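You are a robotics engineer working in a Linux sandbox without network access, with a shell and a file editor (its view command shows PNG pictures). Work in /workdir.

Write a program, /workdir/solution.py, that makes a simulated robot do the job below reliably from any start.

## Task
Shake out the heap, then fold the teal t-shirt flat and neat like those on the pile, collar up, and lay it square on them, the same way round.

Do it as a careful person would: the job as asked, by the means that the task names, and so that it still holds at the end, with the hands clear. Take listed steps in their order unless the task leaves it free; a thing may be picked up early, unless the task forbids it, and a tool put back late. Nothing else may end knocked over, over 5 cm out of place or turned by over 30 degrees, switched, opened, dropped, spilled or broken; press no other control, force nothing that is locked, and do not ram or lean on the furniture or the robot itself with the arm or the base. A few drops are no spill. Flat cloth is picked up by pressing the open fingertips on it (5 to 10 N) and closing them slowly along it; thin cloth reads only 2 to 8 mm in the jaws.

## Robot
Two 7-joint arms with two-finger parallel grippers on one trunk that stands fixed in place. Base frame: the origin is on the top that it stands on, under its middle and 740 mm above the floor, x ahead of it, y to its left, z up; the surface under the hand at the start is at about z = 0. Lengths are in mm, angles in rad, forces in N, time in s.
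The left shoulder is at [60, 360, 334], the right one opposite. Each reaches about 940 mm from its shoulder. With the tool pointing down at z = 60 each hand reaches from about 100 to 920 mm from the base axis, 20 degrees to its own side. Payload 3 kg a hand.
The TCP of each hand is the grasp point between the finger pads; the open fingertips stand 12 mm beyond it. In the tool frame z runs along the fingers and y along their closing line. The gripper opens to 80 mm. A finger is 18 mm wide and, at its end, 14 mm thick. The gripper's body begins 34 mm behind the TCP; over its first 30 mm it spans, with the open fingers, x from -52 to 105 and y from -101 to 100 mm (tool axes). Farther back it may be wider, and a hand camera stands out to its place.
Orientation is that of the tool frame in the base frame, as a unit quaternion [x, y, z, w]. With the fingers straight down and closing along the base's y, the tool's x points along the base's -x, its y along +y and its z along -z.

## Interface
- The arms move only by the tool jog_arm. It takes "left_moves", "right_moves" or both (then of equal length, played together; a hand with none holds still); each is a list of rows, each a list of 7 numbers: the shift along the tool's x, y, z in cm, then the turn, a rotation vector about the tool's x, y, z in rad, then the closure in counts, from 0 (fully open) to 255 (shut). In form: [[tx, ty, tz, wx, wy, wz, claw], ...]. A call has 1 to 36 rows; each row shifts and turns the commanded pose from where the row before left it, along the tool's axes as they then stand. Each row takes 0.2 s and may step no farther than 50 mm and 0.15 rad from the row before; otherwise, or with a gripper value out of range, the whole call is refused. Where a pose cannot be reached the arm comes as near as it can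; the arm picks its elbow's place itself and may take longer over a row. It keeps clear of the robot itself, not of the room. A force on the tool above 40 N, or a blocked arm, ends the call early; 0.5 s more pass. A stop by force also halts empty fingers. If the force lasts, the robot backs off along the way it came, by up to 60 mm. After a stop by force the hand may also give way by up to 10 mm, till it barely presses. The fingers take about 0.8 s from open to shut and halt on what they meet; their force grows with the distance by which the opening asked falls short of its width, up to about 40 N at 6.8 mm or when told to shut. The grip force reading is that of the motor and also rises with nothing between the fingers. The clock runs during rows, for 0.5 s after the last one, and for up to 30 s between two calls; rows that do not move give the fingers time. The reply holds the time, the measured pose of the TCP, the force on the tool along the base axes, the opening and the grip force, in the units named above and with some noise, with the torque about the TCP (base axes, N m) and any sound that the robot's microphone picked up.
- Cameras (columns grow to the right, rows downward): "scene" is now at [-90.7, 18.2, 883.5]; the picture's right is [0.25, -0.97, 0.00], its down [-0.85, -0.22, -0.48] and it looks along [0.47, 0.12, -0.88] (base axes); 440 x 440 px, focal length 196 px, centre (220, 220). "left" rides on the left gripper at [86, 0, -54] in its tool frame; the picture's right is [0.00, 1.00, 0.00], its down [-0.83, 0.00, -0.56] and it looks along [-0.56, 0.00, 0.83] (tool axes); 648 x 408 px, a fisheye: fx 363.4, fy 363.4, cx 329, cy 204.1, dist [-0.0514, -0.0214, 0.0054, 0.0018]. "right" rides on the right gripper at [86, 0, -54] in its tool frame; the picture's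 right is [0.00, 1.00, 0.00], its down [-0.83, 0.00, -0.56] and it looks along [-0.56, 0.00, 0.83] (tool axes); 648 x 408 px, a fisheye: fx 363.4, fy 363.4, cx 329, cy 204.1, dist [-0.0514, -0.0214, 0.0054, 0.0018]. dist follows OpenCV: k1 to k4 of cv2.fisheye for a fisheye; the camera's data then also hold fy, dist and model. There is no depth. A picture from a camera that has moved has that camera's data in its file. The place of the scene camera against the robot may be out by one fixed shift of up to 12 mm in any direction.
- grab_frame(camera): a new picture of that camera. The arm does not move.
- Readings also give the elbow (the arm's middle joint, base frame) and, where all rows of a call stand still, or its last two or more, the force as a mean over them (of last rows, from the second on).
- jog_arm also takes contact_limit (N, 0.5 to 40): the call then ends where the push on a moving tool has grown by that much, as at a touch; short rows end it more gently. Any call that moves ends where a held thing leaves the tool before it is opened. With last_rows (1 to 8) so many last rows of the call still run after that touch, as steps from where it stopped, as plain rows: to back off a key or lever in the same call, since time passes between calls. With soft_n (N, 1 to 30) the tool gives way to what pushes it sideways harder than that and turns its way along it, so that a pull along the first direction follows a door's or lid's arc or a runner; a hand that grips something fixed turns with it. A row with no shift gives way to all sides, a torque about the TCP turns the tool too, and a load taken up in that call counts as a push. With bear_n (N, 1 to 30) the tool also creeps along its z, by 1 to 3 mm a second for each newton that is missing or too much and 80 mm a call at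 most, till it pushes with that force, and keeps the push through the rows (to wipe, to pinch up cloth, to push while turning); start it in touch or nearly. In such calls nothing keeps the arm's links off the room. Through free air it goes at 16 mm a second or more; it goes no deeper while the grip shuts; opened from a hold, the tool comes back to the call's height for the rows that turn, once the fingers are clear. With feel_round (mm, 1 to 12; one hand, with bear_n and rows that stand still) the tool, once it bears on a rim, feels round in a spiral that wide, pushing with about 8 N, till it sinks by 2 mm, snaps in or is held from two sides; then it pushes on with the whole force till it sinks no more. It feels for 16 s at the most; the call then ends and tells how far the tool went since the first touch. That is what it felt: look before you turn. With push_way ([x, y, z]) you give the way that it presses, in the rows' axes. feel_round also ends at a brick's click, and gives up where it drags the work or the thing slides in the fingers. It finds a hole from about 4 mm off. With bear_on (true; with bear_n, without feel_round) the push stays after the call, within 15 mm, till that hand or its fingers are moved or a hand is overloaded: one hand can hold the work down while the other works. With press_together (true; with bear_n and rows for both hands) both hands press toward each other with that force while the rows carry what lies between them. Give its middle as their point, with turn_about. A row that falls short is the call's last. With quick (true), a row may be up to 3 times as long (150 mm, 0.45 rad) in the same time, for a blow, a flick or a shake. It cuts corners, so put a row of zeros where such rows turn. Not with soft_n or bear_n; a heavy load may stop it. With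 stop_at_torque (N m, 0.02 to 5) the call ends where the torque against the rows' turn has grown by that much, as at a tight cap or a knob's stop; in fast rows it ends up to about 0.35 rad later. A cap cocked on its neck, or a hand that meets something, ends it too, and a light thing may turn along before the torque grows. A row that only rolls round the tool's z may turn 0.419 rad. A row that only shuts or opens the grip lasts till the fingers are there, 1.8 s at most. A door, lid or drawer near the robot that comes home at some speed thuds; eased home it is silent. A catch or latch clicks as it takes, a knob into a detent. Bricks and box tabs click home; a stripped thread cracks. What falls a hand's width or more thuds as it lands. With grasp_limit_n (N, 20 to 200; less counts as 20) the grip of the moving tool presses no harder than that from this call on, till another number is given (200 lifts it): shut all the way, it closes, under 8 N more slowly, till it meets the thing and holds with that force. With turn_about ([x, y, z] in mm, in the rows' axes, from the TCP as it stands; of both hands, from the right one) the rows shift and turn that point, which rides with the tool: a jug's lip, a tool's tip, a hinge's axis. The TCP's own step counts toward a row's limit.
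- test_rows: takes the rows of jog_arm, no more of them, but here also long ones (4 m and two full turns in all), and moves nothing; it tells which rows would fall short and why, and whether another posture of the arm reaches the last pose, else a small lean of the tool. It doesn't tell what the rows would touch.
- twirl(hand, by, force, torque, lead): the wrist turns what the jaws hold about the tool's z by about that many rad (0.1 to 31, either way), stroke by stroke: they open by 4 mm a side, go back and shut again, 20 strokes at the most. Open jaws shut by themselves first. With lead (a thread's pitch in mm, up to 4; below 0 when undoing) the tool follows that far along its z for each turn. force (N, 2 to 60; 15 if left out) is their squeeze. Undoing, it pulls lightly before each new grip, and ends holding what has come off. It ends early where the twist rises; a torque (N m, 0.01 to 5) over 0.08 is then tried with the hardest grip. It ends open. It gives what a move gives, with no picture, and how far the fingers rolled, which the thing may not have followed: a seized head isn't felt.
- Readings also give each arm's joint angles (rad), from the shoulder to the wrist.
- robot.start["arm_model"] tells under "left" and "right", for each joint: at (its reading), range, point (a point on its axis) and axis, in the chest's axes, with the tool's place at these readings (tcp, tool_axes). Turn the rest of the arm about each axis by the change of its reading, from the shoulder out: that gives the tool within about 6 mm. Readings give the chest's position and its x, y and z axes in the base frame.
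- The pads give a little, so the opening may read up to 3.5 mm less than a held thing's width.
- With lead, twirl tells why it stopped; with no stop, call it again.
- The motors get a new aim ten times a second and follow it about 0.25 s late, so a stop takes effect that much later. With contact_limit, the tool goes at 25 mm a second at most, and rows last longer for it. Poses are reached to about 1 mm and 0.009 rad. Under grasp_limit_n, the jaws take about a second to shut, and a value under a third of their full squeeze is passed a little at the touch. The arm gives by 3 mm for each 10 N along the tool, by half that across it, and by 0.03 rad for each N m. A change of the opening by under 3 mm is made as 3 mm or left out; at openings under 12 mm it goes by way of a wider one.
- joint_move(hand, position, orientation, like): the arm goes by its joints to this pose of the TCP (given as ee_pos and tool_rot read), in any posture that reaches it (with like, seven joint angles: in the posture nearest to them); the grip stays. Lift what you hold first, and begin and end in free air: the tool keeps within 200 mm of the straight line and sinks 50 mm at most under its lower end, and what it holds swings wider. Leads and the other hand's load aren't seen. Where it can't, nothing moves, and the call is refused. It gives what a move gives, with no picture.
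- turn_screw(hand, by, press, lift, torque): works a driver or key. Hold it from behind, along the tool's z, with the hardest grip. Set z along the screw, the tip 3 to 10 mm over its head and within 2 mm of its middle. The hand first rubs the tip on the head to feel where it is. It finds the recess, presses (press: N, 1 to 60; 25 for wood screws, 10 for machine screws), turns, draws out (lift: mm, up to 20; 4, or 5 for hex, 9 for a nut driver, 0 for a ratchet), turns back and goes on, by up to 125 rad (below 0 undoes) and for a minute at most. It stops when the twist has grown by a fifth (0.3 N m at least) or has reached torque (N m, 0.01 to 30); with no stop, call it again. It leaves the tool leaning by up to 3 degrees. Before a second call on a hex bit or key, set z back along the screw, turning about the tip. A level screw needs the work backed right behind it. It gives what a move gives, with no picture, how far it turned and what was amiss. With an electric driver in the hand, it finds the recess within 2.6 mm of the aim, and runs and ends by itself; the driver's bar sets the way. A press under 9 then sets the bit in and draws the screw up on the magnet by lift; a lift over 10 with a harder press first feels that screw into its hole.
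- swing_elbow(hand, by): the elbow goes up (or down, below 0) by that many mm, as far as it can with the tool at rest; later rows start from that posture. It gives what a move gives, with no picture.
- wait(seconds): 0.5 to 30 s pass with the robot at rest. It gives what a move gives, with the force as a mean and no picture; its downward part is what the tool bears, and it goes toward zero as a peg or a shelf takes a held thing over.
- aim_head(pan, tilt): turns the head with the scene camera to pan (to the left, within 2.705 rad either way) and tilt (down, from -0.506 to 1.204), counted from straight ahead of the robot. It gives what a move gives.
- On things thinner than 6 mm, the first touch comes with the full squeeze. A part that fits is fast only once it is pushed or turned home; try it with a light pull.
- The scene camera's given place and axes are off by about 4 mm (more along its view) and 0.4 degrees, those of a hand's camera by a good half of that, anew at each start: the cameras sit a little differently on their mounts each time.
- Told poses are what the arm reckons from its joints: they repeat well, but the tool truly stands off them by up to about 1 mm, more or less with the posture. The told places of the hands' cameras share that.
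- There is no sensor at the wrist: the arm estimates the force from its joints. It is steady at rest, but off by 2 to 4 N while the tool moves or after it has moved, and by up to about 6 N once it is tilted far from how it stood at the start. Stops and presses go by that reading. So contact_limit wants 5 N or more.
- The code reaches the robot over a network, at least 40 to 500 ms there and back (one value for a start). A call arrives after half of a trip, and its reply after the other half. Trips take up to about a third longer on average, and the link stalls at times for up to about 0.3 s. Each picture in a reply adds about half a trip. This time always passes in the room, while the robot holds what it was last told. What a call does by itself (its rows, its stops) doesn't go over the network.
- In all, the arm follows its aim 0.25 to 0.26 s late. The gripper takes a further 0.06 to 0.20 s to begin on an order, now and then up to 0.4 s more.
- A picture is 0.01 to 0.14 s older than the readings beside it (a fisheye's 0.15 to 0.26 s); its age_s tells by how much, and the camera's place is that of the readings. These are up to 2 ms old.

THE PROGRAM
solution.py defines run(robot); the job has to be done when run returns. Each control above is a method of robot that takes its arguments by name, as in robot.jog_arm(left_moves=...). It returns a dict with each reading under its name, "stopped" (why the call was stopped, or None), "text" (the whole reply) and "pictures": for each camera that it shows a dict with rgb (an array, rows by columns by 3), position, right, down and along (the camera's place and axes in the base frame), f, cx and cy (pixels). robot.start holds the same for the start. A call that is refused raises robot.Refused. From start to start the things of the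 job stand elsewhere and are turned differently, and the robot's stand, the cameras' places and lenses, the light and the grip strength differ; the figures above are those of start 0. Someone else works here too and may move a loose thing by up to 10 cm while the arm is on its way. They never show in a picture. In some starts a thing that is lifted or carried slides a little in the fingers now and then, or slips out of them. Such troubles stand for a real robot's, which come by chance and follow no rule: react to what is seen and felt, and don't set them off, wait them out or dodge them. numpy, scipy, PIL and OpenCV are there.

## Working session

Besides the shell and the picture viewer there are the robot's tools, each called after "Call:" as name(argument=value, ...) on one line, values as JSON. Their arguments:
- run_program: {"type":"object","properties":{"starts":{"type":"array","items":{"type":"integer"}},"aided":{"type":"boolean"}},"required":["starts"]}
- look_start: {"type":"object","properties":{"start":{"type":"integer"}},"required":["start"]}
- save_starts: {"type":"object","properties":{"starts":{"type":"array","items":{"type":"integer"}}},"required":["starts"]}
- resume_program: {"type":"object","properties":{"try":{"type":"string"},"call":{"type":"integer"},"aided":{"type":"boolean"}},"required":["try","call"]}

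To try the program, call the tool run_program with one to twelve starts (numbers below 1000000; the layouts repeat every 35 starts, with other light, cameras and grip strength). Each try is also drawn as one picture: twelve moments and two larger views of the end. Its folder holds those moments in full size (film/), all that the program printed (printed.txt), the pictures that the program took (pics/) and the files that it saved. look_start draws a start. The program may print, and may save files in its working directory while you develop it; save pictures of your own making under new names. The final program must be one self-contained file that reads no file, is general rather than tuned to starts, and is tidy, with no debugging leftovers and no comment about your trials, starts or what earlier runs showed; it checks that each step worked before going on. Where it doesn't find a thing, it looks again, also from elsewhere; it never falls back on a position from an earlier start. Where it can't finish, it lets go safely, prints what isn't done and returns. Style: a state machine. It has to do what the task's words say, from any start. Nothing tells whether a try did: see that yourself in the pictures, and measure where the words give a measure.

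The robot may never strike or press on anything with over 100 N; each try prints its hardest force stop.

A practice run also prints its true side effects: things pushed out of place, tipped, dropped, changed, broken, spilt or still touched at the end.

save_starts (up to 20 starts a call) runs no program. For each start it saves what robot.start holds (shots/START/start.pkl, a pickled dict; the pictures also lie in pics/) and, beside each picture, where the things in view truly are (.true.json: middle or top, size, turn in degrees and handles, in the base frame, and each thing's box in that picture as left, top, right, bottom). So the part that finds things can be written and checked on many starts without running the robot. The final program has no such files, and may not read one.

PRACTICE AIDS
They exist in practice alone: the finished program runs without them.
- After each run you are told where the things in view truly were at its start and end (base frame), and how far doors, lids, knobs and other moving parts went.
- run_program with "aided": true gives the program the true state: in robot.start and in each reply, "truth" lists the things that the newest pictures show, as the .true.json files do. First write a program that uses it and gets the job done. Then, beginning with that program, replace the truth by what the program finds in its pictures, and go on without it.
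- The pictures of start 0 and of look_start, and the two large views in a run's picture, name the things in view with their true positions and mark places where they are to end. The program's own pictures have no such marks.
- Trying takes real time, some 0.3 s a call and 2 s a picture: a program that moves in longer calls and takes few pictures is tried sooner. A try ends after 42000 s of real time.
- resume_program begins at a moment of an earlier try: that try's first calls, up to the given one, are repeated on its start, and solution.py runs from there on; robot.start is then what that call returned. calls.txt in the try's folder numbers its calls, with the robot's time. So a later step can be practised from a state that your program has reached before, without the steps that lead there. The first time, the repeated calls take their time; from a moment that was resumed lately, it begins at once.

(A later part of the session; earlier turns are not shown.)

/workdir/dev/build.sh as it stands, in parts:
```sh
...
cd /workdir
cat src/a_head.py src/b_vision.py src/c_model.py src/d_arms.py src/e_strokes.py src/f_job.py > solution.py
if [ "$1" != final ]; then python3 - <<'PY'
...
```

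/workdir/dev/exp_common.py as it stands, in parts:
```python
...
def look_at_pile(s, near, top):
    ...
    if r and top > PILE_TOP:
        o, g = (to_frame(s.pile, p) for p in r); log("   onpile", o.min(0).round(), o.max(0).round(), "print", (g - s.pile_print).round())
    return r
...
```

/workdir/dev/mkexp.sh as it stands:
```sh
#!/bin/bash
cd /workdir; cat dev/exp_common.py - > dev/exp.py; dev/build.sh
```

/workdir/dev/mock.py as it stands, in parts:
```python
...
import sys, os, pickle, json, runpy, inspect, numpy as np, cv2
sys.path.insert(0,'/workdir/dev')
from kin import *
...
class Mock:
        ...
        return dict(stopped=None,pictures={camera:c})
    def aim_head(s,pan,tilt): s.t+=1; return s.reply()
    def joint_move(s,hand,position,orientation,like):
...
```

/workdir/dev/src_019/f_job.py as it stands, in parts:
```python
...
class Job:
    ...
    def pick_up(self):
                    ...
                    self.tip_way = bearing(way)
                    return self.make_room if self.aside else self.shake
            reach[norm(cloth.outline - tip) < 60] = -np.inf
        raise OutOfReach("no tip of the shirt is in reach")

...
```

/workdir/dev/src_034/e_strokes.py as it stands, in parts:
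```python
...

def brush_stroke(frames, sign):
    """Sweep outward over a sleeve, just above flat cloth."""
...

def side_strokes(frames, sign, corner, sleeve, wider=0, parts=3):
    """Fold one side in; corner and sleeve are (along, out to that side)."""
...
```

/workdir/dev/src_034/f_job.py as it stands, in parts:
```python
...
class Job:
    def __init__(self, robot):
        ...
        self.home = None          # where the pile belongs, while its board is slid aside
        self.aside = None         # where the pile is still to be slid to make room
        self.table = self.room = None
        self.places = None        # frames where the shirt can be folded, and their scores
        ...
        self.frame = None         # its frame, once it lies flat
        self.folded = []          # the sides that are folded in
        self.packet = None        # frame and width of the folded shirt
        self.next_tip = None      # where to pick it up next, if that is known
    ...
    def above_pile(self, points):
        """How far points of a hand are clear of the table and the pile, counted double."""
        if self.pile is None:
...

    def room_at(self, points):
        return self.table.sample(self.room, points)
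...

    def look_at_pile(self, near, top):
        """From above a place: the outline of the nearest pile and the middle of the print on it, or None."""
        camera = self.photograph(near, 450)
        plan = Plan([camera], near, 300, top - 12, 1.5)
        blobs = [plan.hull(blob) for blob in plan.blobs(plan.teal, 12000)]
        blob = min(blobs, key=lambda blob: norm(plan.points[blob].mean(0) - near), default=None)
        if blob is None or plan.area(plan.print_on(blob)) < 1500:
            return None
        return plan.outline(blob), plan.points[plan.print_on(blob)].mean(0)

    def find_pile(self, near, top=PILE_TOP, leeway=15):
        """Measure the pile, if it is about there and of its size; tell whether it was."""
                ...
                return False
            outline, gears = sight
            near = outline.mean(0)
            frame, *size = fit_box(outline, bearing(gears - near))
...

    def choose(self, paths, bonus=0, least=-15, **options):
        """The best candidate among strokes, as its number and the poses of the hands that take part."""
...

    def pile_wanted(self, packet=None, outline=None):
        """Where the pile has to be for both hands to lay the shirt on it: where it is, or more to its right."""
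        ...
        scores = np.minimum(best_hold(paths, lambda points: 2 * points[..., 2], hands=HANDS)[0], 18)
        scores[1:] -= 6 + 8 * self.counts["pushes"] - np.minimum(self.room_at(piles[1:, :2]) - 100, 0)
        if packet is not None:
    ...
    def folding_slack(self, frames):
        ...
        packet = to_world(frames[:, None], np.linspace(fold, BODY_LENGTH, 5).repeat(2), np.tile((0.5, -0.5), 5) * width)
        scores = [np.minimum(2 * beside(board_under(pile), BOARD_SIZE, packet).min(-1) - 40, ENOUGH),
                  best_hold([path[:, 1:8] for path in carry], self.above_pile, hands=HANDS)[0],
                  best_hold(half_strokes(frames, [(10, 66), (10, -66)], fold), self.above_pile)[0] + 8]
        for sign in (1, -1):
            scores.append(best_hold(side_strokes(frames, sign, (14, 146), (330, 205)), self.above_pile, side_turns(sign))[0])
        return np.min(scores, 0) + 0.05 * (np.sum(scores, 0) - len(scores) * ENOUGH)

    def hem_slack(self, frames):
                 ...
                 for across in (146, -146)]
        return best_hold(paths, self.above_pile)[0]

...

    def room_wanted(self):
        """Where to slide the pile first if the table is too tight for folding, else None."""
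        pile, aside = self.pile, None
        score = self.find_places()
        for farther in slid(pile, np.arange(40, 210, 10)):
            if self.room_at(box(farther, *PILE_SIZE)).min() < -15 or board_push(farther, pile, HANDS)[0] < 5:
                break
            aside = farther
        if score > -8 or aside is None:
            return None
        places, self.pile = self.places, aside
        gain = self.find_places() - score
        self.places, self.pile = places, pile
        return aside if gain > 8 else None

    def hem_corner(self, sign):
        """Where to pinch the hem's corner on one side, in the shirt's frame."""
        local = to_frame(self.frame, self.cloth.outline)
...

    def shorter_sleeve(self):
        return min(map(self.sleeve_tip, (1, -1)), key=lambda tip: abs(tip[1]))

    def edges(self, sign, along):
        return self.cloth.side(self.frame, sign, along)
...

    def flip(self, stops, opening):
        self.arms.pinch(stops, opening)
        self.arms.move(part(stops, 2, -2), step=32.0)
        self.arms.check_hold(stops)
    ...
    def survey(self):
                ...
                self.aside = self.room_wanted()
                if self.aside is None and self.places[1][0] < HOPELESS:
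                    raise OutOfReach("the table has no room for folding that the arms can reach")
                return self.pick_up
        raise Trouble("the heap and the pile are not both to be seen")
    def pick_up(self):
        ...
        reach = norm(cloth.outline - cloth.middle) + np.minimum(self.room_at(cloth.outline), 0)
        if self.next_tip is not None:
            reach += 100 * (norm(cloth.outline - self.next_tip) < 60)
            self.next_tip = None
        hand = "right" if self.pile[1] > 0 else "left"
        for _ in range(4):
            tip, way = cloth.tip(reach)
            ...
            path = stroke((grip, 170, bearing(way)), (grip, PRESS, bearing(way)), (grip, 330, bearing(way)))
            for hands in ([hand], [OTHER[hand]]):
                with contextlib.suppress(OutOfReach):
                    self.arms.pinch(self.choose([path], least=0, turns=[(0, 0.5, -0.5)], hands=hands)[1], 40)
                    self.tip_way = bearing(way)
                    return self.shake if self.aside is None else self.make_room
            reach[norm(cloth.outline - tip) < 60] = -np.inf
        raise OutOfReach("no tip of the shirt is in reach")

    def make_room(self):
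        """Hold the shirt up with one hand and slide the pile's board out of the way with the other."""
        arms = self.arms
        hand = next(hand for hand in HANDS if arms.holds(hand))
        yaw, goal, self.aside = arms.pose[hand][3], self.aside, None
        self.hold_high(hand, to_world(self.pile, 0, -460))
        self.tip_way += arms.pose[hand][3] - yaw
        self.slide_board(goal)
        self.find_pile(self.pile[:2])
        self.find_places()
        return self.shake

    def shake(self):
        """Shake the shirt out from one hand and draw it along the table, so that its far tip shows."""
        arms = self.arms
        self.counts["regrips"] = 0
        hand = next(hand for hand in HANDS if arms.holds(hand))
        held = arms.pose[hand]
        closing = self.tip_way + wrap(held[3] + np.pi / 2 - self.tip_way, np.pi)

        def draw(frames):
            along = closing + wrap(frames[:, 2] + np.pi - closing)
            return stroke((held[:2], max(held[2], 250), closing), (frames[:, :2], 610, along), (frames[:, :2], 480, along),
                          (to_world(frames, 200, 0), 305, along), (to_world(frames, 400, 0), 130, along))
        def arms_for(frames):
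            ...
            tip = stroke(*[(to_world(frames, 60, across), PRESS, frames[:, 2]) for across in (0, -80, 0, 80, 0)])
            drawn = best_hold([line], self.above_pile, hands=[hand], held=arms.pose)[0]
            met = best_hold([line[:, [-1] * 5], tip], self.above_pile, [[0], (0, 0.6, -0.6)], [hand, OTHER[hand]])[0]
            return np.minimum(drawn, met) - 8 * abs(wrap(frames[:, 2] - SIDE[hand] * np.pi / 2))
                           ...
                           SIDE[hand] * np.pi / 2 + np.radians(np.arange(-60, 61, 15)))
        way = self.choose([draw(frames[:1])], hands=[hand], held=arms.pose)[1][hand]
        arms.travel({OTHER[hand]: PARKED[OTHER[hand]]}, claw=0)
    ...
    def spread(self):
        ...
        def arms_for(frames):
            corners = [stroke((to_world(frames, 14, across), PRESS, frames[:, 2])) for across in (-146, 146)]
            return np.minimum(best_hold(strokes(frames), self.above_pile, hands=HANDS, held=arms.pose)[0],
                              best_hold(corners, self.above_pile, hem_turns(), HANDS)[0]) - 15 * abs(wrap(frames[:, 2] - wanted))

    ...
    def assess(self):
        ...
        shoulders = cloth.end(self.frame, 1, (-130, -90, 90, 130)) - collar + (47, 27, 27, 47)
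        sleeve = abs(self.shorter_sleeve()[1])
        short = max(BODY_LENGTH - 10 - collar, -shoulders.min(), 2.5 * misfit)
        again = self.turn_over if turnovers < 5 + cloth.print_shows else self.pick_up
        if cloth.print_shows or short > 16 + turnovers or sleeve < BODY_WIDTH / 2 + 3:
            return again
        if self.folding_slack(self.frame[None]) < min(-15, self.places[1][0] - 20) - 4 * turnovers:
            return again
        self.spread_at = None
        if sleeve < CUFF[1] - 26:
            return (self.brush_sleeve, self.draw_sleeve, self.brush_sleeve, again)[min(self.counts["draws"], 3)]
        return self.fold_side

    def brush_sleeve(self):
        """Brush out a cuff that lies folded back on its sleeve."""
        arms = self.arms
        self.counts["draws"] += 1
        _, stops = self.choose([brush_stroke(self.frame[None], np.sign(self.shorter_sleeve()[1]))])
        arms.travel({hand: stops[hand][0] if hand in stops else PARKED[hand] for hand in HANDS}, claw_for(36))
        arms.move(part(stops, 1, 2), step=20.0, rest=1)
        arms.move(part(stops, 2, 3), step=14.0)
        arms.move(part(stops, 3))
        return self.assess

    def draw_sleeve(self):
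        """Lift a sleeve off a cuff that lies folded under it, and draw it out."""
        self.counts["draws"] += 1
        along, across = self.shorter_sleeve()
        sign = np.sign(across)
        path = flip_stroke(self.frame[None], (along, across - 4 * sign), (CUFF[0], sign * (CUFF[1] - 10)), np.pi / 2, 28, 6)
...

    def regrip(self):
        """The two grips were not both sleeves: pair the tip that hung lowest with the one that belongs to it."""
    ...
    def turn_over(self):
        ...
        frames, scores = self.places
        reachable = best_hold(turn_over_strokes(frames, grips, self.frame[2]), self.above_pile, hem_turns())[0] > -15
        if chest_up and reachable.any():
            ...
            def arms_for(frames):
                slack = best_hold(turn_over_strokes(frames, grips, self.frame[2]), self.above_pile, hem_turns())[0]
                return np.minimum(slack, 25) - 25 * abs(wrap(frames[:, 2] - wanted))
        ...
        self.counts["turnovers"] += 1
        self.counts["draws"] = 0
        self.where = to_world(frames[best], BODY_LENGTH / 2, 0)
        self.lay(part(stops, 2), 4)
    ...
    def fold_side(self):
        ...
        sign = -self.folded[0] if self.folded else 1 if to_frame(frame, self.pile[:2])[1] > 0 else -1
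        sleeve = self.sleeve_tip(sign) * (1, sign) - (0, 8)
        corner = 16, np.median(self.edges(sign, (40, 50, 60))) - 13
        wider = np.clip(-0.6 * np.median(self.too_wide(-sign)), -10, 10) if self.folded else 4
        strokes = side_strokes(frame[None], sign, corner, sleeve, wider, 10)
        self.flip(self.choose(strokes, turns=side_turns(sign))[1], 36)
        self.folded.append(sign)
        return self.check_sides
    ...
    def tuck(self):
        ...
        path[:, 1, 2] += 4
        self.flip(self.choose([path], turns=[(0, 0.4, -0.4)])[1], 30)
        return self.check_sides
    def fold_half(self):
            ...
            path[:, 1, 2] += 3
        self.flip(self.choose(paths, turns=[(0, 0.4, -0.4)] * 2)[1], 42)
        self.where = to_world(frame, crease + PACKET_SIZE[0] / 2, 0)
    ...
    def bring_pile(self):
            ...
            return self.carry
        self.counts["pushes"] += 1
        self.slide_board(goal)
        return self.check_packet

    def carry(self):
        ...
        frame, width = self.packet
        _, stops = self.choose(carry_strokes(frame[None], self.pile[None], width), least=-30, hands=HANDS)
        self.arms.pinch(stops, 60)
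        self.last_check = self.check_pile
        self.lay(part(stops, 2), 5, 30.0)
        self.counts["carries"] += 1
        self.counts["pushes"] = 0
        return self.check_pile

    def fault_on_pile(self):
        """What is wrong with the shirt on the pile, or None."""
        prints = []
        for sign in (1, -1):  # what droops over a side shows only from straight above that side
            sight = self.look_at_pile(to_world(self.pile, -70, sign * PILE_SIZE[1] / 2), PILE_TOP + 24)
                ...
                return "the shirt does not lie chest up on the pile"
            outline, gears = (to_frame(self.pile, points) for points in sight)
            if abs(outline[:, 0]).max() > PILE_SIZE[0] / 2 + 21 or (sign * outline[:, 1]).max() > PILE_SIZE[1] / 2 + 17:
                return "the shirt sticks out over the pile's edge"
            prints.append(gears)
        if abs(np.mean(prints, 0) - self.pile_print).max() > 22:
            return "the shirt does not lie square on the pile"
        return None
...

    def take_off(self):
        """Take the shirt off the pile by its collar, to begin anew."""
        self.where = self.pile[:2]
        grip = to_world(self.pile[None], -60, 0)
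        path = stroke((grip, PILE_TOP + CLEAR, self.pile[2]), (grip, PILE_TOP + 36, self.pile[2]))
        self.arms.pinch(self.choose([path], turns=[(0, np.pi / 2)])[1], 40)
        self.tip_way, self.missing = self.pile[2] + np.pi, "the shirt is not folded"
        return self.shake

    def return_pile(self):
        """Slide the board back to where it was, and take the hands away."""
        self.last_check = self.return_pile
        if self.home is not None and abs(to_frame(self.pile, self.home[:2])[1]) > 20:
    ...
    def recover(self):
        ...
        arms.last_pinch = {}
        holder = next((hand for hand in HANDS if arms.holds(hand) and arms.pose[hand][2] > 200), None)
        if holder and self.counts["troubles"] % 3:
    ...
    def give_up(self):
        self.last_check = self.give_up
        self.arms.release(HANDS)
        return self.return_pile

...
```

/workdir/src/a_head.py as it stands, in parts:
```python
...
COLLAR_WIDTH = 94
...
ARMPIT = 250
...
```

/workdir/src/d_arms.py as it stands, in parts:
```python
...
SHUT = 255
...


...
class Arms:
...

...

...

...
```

```bash
cd /workdir && cat > /tmp/e1.py <<'E'
import sys; sys.path.insert(0,'/workdir/dev')
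from ed import Ed
Ed('src/a_head.py').rep("NECKLINE = (56, 60)","NECKLINE = (56, 62)").save()

e=Ed('src/d_arms.py')
e.between("    def rehearse(","    def play(",'''    def rehearse(self, stops):
        """The hands that, as the robot itself tells, cannot go through these way points from where they stand."""
        text = self.robot.test_rows(**{hand + "_moves": self.rows(hand, way) for hand, way in stops.items()})["text"]
        named = [hand for hand in stops if f"{hand} hand would" in text]
        return (named or list(stops)) if "fall short" in text else []

''')
e.between("    def approach(","        self.travel({hand: goals[hand] + np.r_[40",'''    def hover(self, stops):
        """Bring empty hands to their first way points; the last way to close quarters is made with upright elbows."""
        goals = {hand: stops[hand][0] if hand in stops else PARKED[hand] for hand in HANDS if not self.holds(hand)}
        if all((10 * abs(goal - self.pose[hand]) < ALIKE).all() for hand, goal in goals.items()):
            return
        gap = goals["left"][:2] - goals["right"][:2] if len(goals) == 2 else np.array([np.inf, 0])
        if norm(gap) > 220:
            self.travel(goals)
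            return
''')
e.between("    def touch_down(","    def let_go(",'''    def touch_down(self, stops, claw):
        """Come down toward the second way points, the last bit slowly, until each hand has touched."""
        with contextlib.suppress(Jolt):
            self.move({hand: raised(way[1], [4 + 6 * abs(way[1, 4])]) for hand, way in stops.items()}, claw, step=30.0)
        hands = list(stops)
        for _ in range(5):
            try:
                self.play({hand: raised(self.pose[hand], -0.3 * np.arange(1, 37)) for hand in hands}, contact_limit=6)
            except Jolt as touch:
                hands = [hand for hand in hands if f"{hand} hand" not in str(touch)]
            if not hands:
                return
        raise Trouble("the fingers found nothing to press on")

    def pinch(self, stops, opening, thickness=LEAST_GRIP):
        """Press the open fingertips on the cloth and close along it; once more if that gathers too little."""
        claw, empty = claw_for(opening), stops
        self.last_pinch = {hand: way[1] for hand, way in stops.items()}
        self.hover(stops)
        for again in (False, True):
            if again:
                self.let_go({hand: raised(self.pose[hand], [15]) for hand in empty}, opening)
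            self.touch_down(empty, claw)
            depths = (PRESS_DEPTH + 0.6 * again) * np.array([0.3, 0.7, 1, 1, 1, 1, 1, 1])
            try:
                self.play({hand: raised(self.pose[hand], -depths) for hand in empty}, np.pad(np.linspace(claw, SHUT, 4), (3, 1), "edge"))
            except Jolt:
                self.stand(empty, [SHUT] * 3)
            empty = {hand: way for hand, way in empty.items() if self.reading[hand + "_width"] <= thickness}
            if not empty:
                break
        self.check_hold(stops)

''')
e.rep('self.reading[hand + "_width"] > 0.7','self.reading[hand + "_width"] > LEAST_GRIP')
e.rep("SHUT = 255\n","SHUT = 255\nLEAST_GRIP = 0.7   # shut fingers that read no more than this are empty\n")
e.t=e.t[:e.t.index("    def release(")]+'''    def release(self, hands):
        """Open these hands where they are and lift them clear."""
        self.let_go({hand: raised(self.pose[hand], [max(200 - self.pose[hand][2], 0)]) for hand in hands}, 40)

    def set_down(self):
        """Lower what the hands hold, and release it."""
        high = [hand for hand in HANDS if self.holds(hand) and self.pose[hand][2] > 150]
        if high:
            with contextlib.suppress(Trouble):
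                self.move({hand: raised(self.pose[hand], [120 - self.pose[hand][2]]) for hand in high})
        self.release(HANDS)
'''
e.save()

e=Ed('src/e_strokes.py')
e.between("def brush_stroke(","def side_strokes(",'''def brush_strokes(frames, sign):
    """Hold the far shoulder down and sweep outward over a sleeve, just above flat cloth."""
    held, start, end = (to_world(frames, along, sign * out) for along, out in ((350, -100), (340, 70), (295, 255)))
    closing = frames[:, 2] + sign * 0.25
    return [stroke(*((held, height, frames[:, 2]) for height in (CLEAR, PRESS, PRESS, CLEAR))),
            stroke((start, CLEAR, closing), (start, PRESS + 3, closing), (end, PRESS + 1, closing), (end, CLEAR, closing))]


''')
e.save()

e=Ed('src/f_job.py')
e.rep("        self.aside = None         # where the pile is still to be slid to make room\n","        self.aside = None         # where the pile leaves room for folding\n        self.hands = HANDS        # the hand on the side away from the pile comes first\n")
e.rep("        self.folded = []          # the sides that are folded in\n","        self.brushed = []         # the sides whose sleeve has been brushed out, once for each time\n        self.folded = []          # the sides that are folded in\n")
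e.between('        """How far points of a hand are clear',"    def room_at",'''        """How far points of a hand are clear of the table and the pile, counted double; an overlap counts more."""
        if self.pile is None:
            return 2 * points[..., 2]
        clear = np.maximum(beside(self.pile, PILE_SIZE, points), points[..., 2] - PILE_TOP + 4)
        return np.minimum(2 * clear, 5 * clear)

''')
e.rep("    def pile_wanted(",'''    def prepare(self, paths, **options):
        """Choose the hands' poses for a stroke and go to its start; choose anew where the robot could not follow."""
        for _ in range(4):
            _, stops = self.choose(paths, least=-35, **options)
            self.arms.hover(stops)
            short = self.arms.rehearse(stops)
            if not short:
                return stops
            self.shunned.append({hand: stops[hand][1] for hand in short})
        raise OutOfReach("the arms cannot follow the way")

    def pile_wanted(''')
e.rep('''        scores[1:] -= 6 + 8 * self.counts["pushes"] -''','''        scores[0] -= 40 * self.counts["balks"]
        scores[1:] -= 6 + 8 * self.counts["pushes"] -''')
e.between("        scores = [np.minimum(2 * beside(board_under(pile)","        return np.min(scores, 0) + 0.05",'''        scores = [np.minimum(2 * beside(board_under(pile), BOARD_SIZE, packet).min(-1) - 40, ENOUGH),
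                  self.slack([path[:, :8] for path in carry], hands=HANDS),
                  self.slack(half_strokes(frames, [(10, 66), (10, -66)], fold)) + 8,
                  *(self.slack(side_strokes(frames, sign, (14, 146), (330, 205)), turns=side_turns(sign)) for sign in (1, -1))]
''')
e.rep("    def choose(",'''    def slack(self, paths, **options):
        """How well the arms can make each candidate among strokes."""
        return best_hold(paths, self.above_pile, shunned=self.shunned, **options)[0]

    def choose(''')
e.rep("        return best_hold(paths, self.above_pile)[0]","        return self.slack(paths)")
e.rep("best_hold([line], self.above_pile, hands=[hand], held=arms.pose)[0]","self.slack([line], hands=[hand], held=arms.pose)")
e.rep("best_hold([line[:, [-1] * 5], tip], self.above_pile, [[0], (0, 0.6, -0.6)], [hand, OTHER[hand]])[0]","self.slack([line[:, [-1] * 5], tip], turns=[[0], (0, 0.6, -0.6)], hands=[hand, OTHER[hand]])")
e.rep("best_hold(strokes(frames), self.above_pile, hands=HANDS, held=arms.pose)[0]","self.slack(strokes(frames), hands=HANDS, held=arms.pose)")
e.rep("best_hold(corners, self.above_pile, hem_turns(), HANDS)[0]","self.slack(corners, turns=hem_turns(), hands=HANDS)")
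e.rep("corners = [stroke((to_world(frames, 14, across), PRESS, frames[:, 2])) for across in (-146, 146)]","corners = [stroke(*[(to_world(frames, 14, across), PRESS, frames[:, 2])] * 2) for across in (-146, 146)]")
e.rep("reachable = best_hold(turn_over_strokes(frames, grips, self.frame[2]), self.above_pile, hem_turns())[0] > -15","reachable = self.slack(turn_over_strokes(frames, grips, self.frame[2]), turns=hem_turns()) > -15")
e.rep("slack = best_hold(turn_over_strokes(frames, grips, self.frame[2]), self.above_pile, hem_turns())[0]","slack = self.slack(turn_over_strokes(frames, grips, self.frame[2]), turns=hem_turns())")
e.between("    def room_wanted(","    def hem_corner(",'''    def room_wanted(self):
        """Where the pile leaves room for folding: where it is or, on a tight table, slid aside."""
        pile = aside = self.pile
        for farther in slid(pile, np.arange(40, 210, 10)):
            if self.room_at(box(farther, *PILE_SIZE)).min() < -15 or board_push(farther, pile, HANDS)[0] < 5:
                break
            aside = farther
        here = there = self.find_places()
        if here < -8 and aside is not pile:
            self.pile = aside
            there = self.find_places()
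            self.pile = pile
        if max(here, there) < HOPELESS:
            raise OutOfReach("the table has no room for folding that the arms can reach")
        return aside if there > here + 8 else pile

''')
e.between("    def shorter_sleeve(","    def edges(",'''    def crumpled_sleeve(self):
        """The side of a sleeve that is still to be brushed out, or 0."""
        short = [sign for sign in (1, -1) if abs(self.sleeve_tip(sign)[1]) < CUFF[1] - 26 and self.brushed.count(sign) < 2]
        return short[0] if short else 0

''')
e.rep('''    def flip(self, stops, opening):
        self.arms.pinch(stops, opening)
''','''    def flip(self, paths, turns, opening, thickness=LEAST_GRIP):
        """Pinch the cloth, carry it over and leave it there."""
        stops = self.prepare(paths, turns=turns)
        self.arms.pinch(stops, opening, thickness)
''')
e.rep('''                if self.aside is None and self.places[1][0] < HOPELESS:
                    raise OutOfReach("the table has no room for folding that the arms can reach")
''','''                self.hands = sorted(HANDS, key=lambda hand: SIDE[hand] * self.pile[1])
''')
e.rep('''        if self.next_tip is not None:
''','''        reach += 4 * np.minimum(beside(self.pile, PILE_SIZE, cloth.outline) - 60, 0)
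        if self.next_tip is not None:
''')
e.rep('''        hand = "right" if self.pile[1] > 0 else "left"
''','')
e.rep("for hands in ([hand], [OTHER[hand]]):","for hand in self.hands:")
e.rep("turns=[(0, 0.5, -0.5)], hands=hands)","turns=[(0, 0.5, -0.5)], hands=[hand])")
e.rep("return self.shake if self.aside is None else self.make_room","return self.make_room")
e.between("    def make_room(","    def shake(",'''    def make_room(self):
        """If the pile is in the way, hold the shirt up with one hand and slide the board aside with the other."""
        arms = self.arms
        if abs(to_frame(self.pile, self.aside[:2])[1]) > 25:
            hand = next(hand for hand in HANDS if arms.holds(hand))
            yaw = arms.pose[hand][3]
            self.hold_high(hand, to_world(self.pile, 0, -460))
            self.tip_way += arms.pose[hand][3] - yaw
            goal, self.aside = self.aside, self.pile
            self.slide_board(goal)
            self.find_pile(self.pile[:2])
            self.aside = self.pile
        self.find_places()
        return self.shake

''')
e.rep('''        closing = self.tip_way + wrap(held[3] + np.pi / 2 - self.tip_way, np.pi)
''','''        out = held[:2] - SHOULDER[hand][:2]
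        start = held[:2] + max(330 - norm(out), 0) * unit(out)
        closing = self.tip_way + wrap(held[3] + np.pi / 2 - self.tip_way, np.pi)
''')
e.rep("stroke((held[:2], max(held[2], 250), closing)","stroke((start, max(held[2], 250), closing)")
e.rep("way = self.choose([draw(frames[:1])], hands=[hand]","way = self.choose([draw(frames[:1])], least=-35, hands=[hand]")
e.between("        sleeve = abs(self.shorter_sleeve()[1])","    def regrip(",'''        short = max(BODY_LENGTH - 10 - collar, -shoulders.min(), 2.5 * misfit)
        again = self.turn_over if turnovers < 5 + cloth.print_shows else self.pick_up
        if cloth.print_shows or short > 16 + turnovers:
            return again
        if self.folding_slack(self.frame[None]) < min(-15, self.places[1][0] - 20) - 4 * turnovers:
            return again
        self.spread_at = None
        if self.crumpled_sleeve():
            return self.brush_sleeve
        return again if min(abs(self.sleeve_tip(sign)[1]) for sign in (1, -1)) < BODY_WIDTH / 2 - 9 else self.fold_side

    def brush_sleeve(self):
        """Hold the shirt down with one hand and brush out a sleeve that lies folded back with the other."""
        arms = self.arms
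        self.brushed.append(self.crumpled_sleeve())
        try:
            stops = self.prepare(brush_strokes(self.frame[None], self.brushed[-1]), turns=[(0, 0.6, -0.6), [0]])
        except OutOfReach:
            return self.assess
        holder, brush = sorted(HANDS, key=lambda hand: norm(stops[hand][2] - stops[hand][1]))
        arms.touch_down({holder: stops[holder]}, claw_for(36))
        arms.move({holder: raised(arms.pose[holder], [-PRESS_DEPTH]), brush: stops[brush][1:2]}, claw_for(36), step=20.0, rest=1)
        arms.move({brush: stops[brush][2:3]}, step=14.0)
        arms.move(part(stops, 3))
        return self.assess

''')
e.rep('''        self.counts["draws"] = 0
''','''        self.brushed = []
''')
e.rep('''        sleeve = self.sleeve_tip(sign) * (1, sign) - (0, 8)
''','''        along, out = self.sleeve_tip(sign) * (1, sign) - (0, 8)
        sleeve = (along, out) if out > BODY_WIDTH / 2 + 15 else (CUFF[0], self.edges(sign, CUFF[:1])[0] - 13)
''')
e.rep('''        strokes = side_strokes(frame[None], sign, corner, sleeve, wider, 10)
        self.flip(self.choose(strokes, turns=side_turns(sign))[1], 36)
''','''        self.flip(side_strokes(frame[None], sign, corner, sleeve, wider, 10), side_turns(sign), 36)
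''')
e.rep("self.flip(self.choose([path], turns=[(0, 0.4, -0.4)])[1], 30)","self.flip([path], [(0, 0.4, -0.4)], 30)")
e.rep("self.flip(self.choose(paths, turns=[(0, 0.4, -0.4)] * 2)[1], 42)","self.flip(paths, [(0, 0.4, -0.4)] * 2, 42, thickness=2.8)")
e.rep('''        self.counts["pushes"] += 1
''','''        self.counts["pushes"] += 1
        self.counts["balks"], self.shunned = 0, []
''')
e.rep('''        _, stops = self.choose(carry_strokes(frame[None], self.pile[None], width), least=-30, hands=HANDS)
        self.arms.pinch(stops, 60)
        self.last_check = self.check_pile
        self.lay(part(stops, 2), 5, 30.0)
        self.counts["carries"] += 1
        self.counts["pushes"] = 0
''','''        self.counts["balks"] += 1
        stops = self.prepare(carry_strokes(frame[None], self.pile[None], width), hands=HANDS)
        self.counts["balks"] = self.counts["pushes"] = self.counts["gropes"] = 0
        self.arms.pinch(stops, 60, thickness=4.5)
        self.last_check = self.check_pile
        self.lay(part(stops, 2), 5, 30.0)
        self.counts["carries"] += 1
''')
e.between("    def look_at_pile(","    def find_pile(",'''    def look_at_pile(self, near, top):
        """From above a place: the plan, the outline of the nearest pile and the middle of the print on it, or None."""
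        plan = Plan([self.photograph(near, 450)], near, 300, top - 12, 1.5)
        blobs = [plan.hull(blob) for blob in plan.blobs(plan.teal, 12000)]
        blob = min(blobs, key=lambda blob: norm(plan.points[blob].mean(0) - near), default=None)
        if blob is None or plan.area(plan.print_on(blob)) < 1500:
            return None
        return plan, plan.outline(blob), plan.points[plan.print_on(blob)].mean(0)

''')
e.rep("            outline, gears = sight\n","            _, outline, gears = sight\n")
e.rep("        prints = []\n","        prints, necks = [], []\n")
e.rep("for points in sight)","for points in sight[1:])")
e.rep("            prints.append(gears)\n","            prints.append(gears)\n            necks.append(abs(sight[0].neck(self.pile)[1]))\n")
e.rep("self.pile_print).max() > 22:","self.pile_print).max() > 22 or min(necks) > 24:")
e.between("    def take_off(","    def return_pile(",'''    def take_off(self):
        """Take the shirt off the pile to begin anew, feeling for it at one place after another."""
        spots = ((-60, 0), (40, 0), (0, -60), (0, 60))
        grip = to_world(self.pile[None], *spots[self.counts["gropes"] % len(spots)])
        self.counts["gropes"] += 1
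        path = stroke((grip, PILE_TOP + CLEAR, self.pile[2]), (grip, PILE_TOP + 36, self.pile[2]))
        hand = max(self.hands, key=lambda hand: min(self.slack([path], turns=[(0, np.pi / 2)], hands=[hand])[0], 0))
        self.arms.pinch(self.prepare([path], turns=[(0, np.pi / 2)], hands=[hand]), 40)
        self.where, self.tip_way, self.missing = self.pile[:2], self.pile[2] + np.pi, "the shirt is not folded"
        return self.make_room

''')
e.rep("holder = next((hand for hand in HANDS if arms.holds(hand) and arms.pose[hand][2] > 200), None)","holder = next((hand for hand in self.hands if arms.holds(hand) and arms.pose[hand][2] > 200), None)")
e.rep('''            return self.shake
        arms.release(HANDS)
''','''            return self.make_room
        arms.set_down()
''')
e.rep("        self.arms.release(HANDS)\n","        self.arms.set_down()\n")
e.save()
E
python3 /tmp/e1.py && python3 - <<'E'
import sys; sys.path.insert(0,'/workdir/dev')
from ed import Ed
e=Ed('dev/exp_common.py')
e.rep('o, g = (to_frame(s.pile, p) for p in r); log("   onpile", o.min(0).round(), o.max(0).round(), "print", (g - s.pile_print).round())','o, g = (to_frame(s.pile, p) for p in r[1:]); log("   onpile", o.min(0).round(), o.max(0).round(), "print", (g - s.pile_print).round(), "neck", r[0].neck(s.pile))')
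e.save()
e=Ed('dev/mock.py')
e.rep("    def aim_head(",'''    def test_rows(s,left_moves=None,right_moves=None):
        text=''
        for h,m in (('left',left_moves),('right',right_moves)):
            if not m: continue
            assert 1<=len(m)<=36; json.dumps(m); p,r,q=s.p[h],s.r[h],s.q[h]; bad=None
            for row in m:
                d=r.apply(np.array(row[:3])*10)
                for k in range(3):
                    p=p+d/3; r=r*Rot.from_rotvec(np.array(row[3:6])/3); q,e,a=ik(h,p,r,q,it=12)
                    if e>8 or a>0.05: bad=(p.round(),round(e),round(a,2))
            if bad: text+=f'{h} hand would fall short {bad}; '
        return dict(stopped=None,text=text or 'every row is in reach')
    def aim_head(''')
e.save()
E
grep -n "best_hold" src/f_job.py; grep -a -h "search" runs/034_start37/log.txt
```

```text
147:        return best_hold(paths, self.above_pile, shunned=self.shunned, **options)[0]
151:        scores, poses = best_hold(paths, self.above_pile, shunned=self.shunned, **options)
173:        scores = np.minimum(best_hold(paths, lambda points: 2 * points[..., 2], hands=HANDS)[0], 18)
   search [178.53  70.07  -0.89] -66.0 cpu 10.1
   search [314.65 199.28  -1.15] -8.9 cpu 9.9
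   search [294.51 201.85  -1.1 ] -7.9 cpu 9.6
   search [411.37 138.59  -1.59] 49.6 cpu 1.0
   search [538.64 -94.09   2.44] -0.9 cpu 0.8
```

```bash
cd /workdir && cat > dev/exp_batch.py <<'E'
FORCED = (71, 72, 73)
_fault = Job.fault_on_pile
def fault_on_pile(s):
    r = _fault(s); log("   fault", r); side_view(s, -1, "side_%d.png" % s.robot.n)
    if START in FORCED and s.counts["carries"] == 1: return "forced"
    return r
Job.fault_on_pile = fault_on_pile
def stop(job, state, history): return job.arms.reading["time"] > 800 and state.__name__ in ("pick_up", "turn_over", "regrip", "take_off") or job.counts["troubles"] > 6
E
dev/mkexp.sh < dev/exp_batch.py; (python3 dev/mock.py 71 72 > /tmp/m1.txt 2>&1 &  python3 dev/mock.py 73 83 > /tmp/m2.txt 2>&1; wait); cat /tmp/m1.txt /tmp/m2.txt | cut -c1-400
```

```text
71: pick_up make_room spread turn_over fold_side fold_side fold_half carry take_off make_room spread turn_over fold_side fold_side fold_half carry take_off make_room spread turn_over fold_side fold_side fold_half carry return_pile return_pile
72: pick_up make_room spread turn_over fold_side fold_side fold_half carry take_off make_room spread turn_over fold_side fold_side fold_half carry take_off make_room spread turn_over fold_side fold_side fold_half carry return_pile return_pile
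73: pick_up make_room spread turn_over fold_side fold_side fold_half carry take_off make_room spread turn_over fold_side fold_side fold_half carry take_off make_room spread turn_over fold_side fold_side fold_half carry return_pile
83: pick_up make_room spread turn_over fold_side fold_side fold_half carry return_pile return_pile
```

```bash
cd /workdir && cat dev/chosen.py dev/places.py | head -70; sed -i 's/^FOLDED=/if os.environ.get("SHORT"): HALF=[(0,156),(250,156),(255,160),(325,162),(385,150),(412,70),(432,50),(418,0)]\nFOLDED=/' dev/mock.py; (SHORT=1 python3 dev/mock.py 67 1 > /tmp/m1.txt 2>&1 &  SHORT=1 python3 dev/mock.py 13 30 > /tmp/m2.txt 2>&1; wait); cat /tmp/m1.txt /tmp/m2.txt | cut -c1-300; for i in 67 1 13 30; do awk '/^STATE/{s=$2} s=="brush_sleeve"' /tmp/mock$i/log.txt | grep -E "hold|test_rows" | head -8; done
```

```text
import re,glob,pickle,numpy as np,sys
sys.path.insert(0,'/workdir/dev')
from view import runs
np.set_printoptions(precision=2,suppress=True,linewidth=200)
for run in runs(sys.argv[1]):
    L=open(run+'/log.txt').read().split('\n'); out=[]; st=''
    for i,l in enumerate(L):
        if l.startswith('STATE'): st=l.split()[1]
        if l.startswith('   chose') and st=='turn_over':
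          try:
            c=np.array(re.findall(r'\[([^]]*)\]',l)[0].split(),float); sc=l[l.index(']')+1:].split()[0]
            k=next(j for j in range(i,len(L)) if L[j].startswith('STATE assess'))
            p=next(x for x in L[k:] if x.startswith('   pile [')); F=np.array(re.findall(r'\[([^]]*)\]',p)[1].split(),float)
            R=np.array([[np.cos(c[2]),np.sin(c[2])],[-np.sin(c[2]),np.cos(c[2])]])
            out.append(f'{c} {sc} off {(R@(F[:2]-c[:2])).round()} {(F[2]-c[2]+np.pi)%(2*np.pi)-np.pi:.2f}')
          except Exception: pass
    J=pickle.load(open(sorted(glob.glob(run+'/job_*.pkl'))[2],'rb'))
    print(run.split('start')[1],J['places'][0][0],J['places'][1][0].round(1),len(J['places'][1]),*out[:2],sep=' | ')
import sys,os; sys.path.insert(0,'/workdir/dev')
from mock import Mock,W,sym,HALF
from view import grid,cv2
from armdata import *
import geo
np.set_printoptions(precision=2,suppress=True)
out=sys.argv[1]; ims=[];lab=[]
for i in map(int,sys.argv[2:]):
    m=Mock(i); job=Job(m)
    try: job.survey()
    except Exception as e: print(i,repr(e)); continue
    F,S=job.places; f=F[:1]
    print(i,'A'*(job.aside is not None),'place',f[0].round(2),'edge %.0f score %.0f fit %.0f hem %.0f fold %.0f'%(job.room_at(W(f[0],sym(HALF))).min(),S[0],job.fit(f,FLAT_OUTLINE)[0],job.hem_slack(f)[0],job.folding_slack(f)[0]),flush=True)
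    im=geo.top(m.start['pictures']['scene'],-200,900,-700,800,res=5).copy()
    px=lambda p:np.stack([(800-p[...,1])/5,(900-p[...,0])/5],-1).round().astype(np.int32)
    cv2.polylines(im,[px(W(f[0],sym(HALF)))],True,(255,0,0),1)
    cv2.polylines(im,[px(job.table.outline(job.room>0))],True,(0,0,255),1)
    ims.append(im); lab.append(f'{i} {S[0]:.0f}')
grid(ims,5,out=out,labels=lab)
67: pick_up make_room spread turn_over brush_sleeve brush_sleeve brush_sleeve brush_sleeve fold_side fold_side fold_half carry take_off make_room spread turn_over brush_sleeve brush_sleeve brush_sleeve brush_sleeve fold_side fold_side fold_half carry return_pile return_pile
1: pick_up make_room spread turn_over brush_sleeve brush_sleeve brush_sleeve brush_sleeve fold_side fold_side fold_half carry take_off make_room spread turn_over brush_sleeve brush_sleeve brush_sleeve brush_sleeve fold_side fold_side fold_half carry take_off make_room spread turn_over brush_sleeve b
13: pick_up make_room spread turn_over brush_sleeve brush_sleeve brush_sleeve brush_sleeve fold_side fold_side fold_half carry return_pile return_pile
30: pick_up make_room spread turn_over brush_sleeve brush_sleeve brush_sleeve brush_sleeve fold_side fold_side fold_half carry take_off make_room spread turn_over brush_sleeve brush_sleeve brush_sleeve brush_sleeve fold_side fold_side fold_half carry take_off make_room spread turn_over brush_sleeve 
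   hold [36.93] {'left': array([ 529.62, -177.34,   19.  ,   -2.07,   -0.17,   -0.  ]), 'right': array([ 420.94, -308.44,   16.  ,    0.82,    0.  ,    0.  ])}
   53 test_rows every row is in reach
   hold [36.93] {'left': array([ 529.44, -176.56,   19.  ,   -2.07,   -0.17,   -0.  ]), 'right': array([ 421.17, -308.01,   16.  ,    0.82,    0.  ,    0.  ])}
   67 test_rows every row is in reach
   hold [-7.44] {'left': array([ 435.44, -278.62,   19.  ,    0.57,    0.  ,    0.  ]), 'right': array([ 558.16, -160.56,   16.  ,    0.82,    0.4 ,    0.  ])}
   81 test_rows every row is in reach
   hold [-8.68] {'left': array([ 434.24, -279.21,   19.  ,    0.57,    0.  ,    0.  ]), 'right': array([ 557.17, -161.37,   16.  ,    0.82,    0.4 ,    0.  ])}
   96 test_rows every row is in reach
   hold [-7.64] {'left': array([532.86, -61.73,  19.  ,  -2.39,   0.  ,   0.  ]), 'right': array([ 388.25, -151.66,   16.  ,    0.5 ,   -0.03,   -0.  ])}
   61 test_rows every row is in reach
   hold [-7.89] {'left': array([532.66, -62.17,  19.  ,  -2.39,   0.  ,   0.  ]), 'right': array([ 387.96, -151.96,   16.  ,    0.5 ,   -0.03,   -0.  ])}
   73 test_rows every row is in reach
   hold [2.02] {'left': array([ 409.57, -128.87,   19.  ,    0.25,   -0.17,    0.  ]), 'right': array([563.8 , -56.66,  16.  ,   0.5 ,   0.4 ,   0.  ])}
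   85 test_rows every row is in reach
   hold [2.02] {'left': array([ 409.57, -128.87,   19.  ,    0.25,   -0.17,    0.  ]), 'right': array([563.8 , -56.66,  16.  ,   0.5 ,   0.4 ,   0.  ])}
   97 test_rows every row is in reach
   hold [36.99] {'left': array([526.25, -87.1 ,  19.  ,  -1.85,  -0.17,  -0.  ]), 'right': array([ 449.62, -239.18,   16.  ,    1.05,    0.  ,    0.  ])}
   61 test_rows every row is in reach
   hold [36.99] {'left': array([525.79, -86.82,  19.  ,  -1.85,  -0.17,  -0.  ]), 'right': array([ 449.15, -238.89,   16.  ,    1.05,    0.  ,    0.  ])}
   75 test_rows every row is in reach
   hold [-4.39] {'left': array([ 456.21, -207.56,   19.  ,    0.8 ,   -0.17,    0.  ]), 'right': array([549.82, -65.3 ,  16.  ,   1.05,   0.4 ,   0.  ])}
   89 test_rows every row is in reach
   hold [-4.36] {'left': array([ 456.06, -207.44,   19.  ,    0.8 ,   -0.17,    0.  ]), 'right': array([549.71, -65.21,  16.  ,   1.05,   0.4 ,   0.  ])}
   103 test_rows every row is in reach
   hold [36.95] {'left': array([554.32, -68.44,  19.  ,  -1.81,  -0.17,  -0.  ]), 'right': array([ 483.78, -223.44,   16.  ,    1.08,    0.  ,    0.  ])}
   53 test_rows every row is in reach
   hold [36.95] {'left': array([554.33, -67.67,  19.  ,  -1.8 ,  -0.17,  -0.  ]), 'right': array([ 484.11, -222.81,   16.  ,    1.09,    0.  ,    0.  ])}
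   65 test_rows every row is in reach
   hold [13.75] {'left': array([577.93, -44.13,  16.  ,  -2.05,   0.  ,   0.  ]), 'right': array([ 490.76, -190.42,   19.  ,    0.84,    0.  ,    0.  ])}
   77 test_rows every row is in reach
   hold [13.59] {'left': array([577.84, -44.08,  16.  ,  -2.05,   0.  ,   0.  ]), 'right': array([ 490.68, -190.38,   19.  ,    0.84,    0.  ,    0.  ])}
   89 test_rows every row is in reach
```

```bash
cd /workdir && sed -i 's/(340, 70), (295, 255)/(340, 70), (300, 245)/' src/e_strokes.py && sed -i 's/FORCED = (71, 72, 73)/FORCED = (72, 73, 75)/' dev/exp_batch.py && dev/mkexp.sh < dev/exp_batch.py && cp -r src dev/src_036
```

```text
(no output)
```

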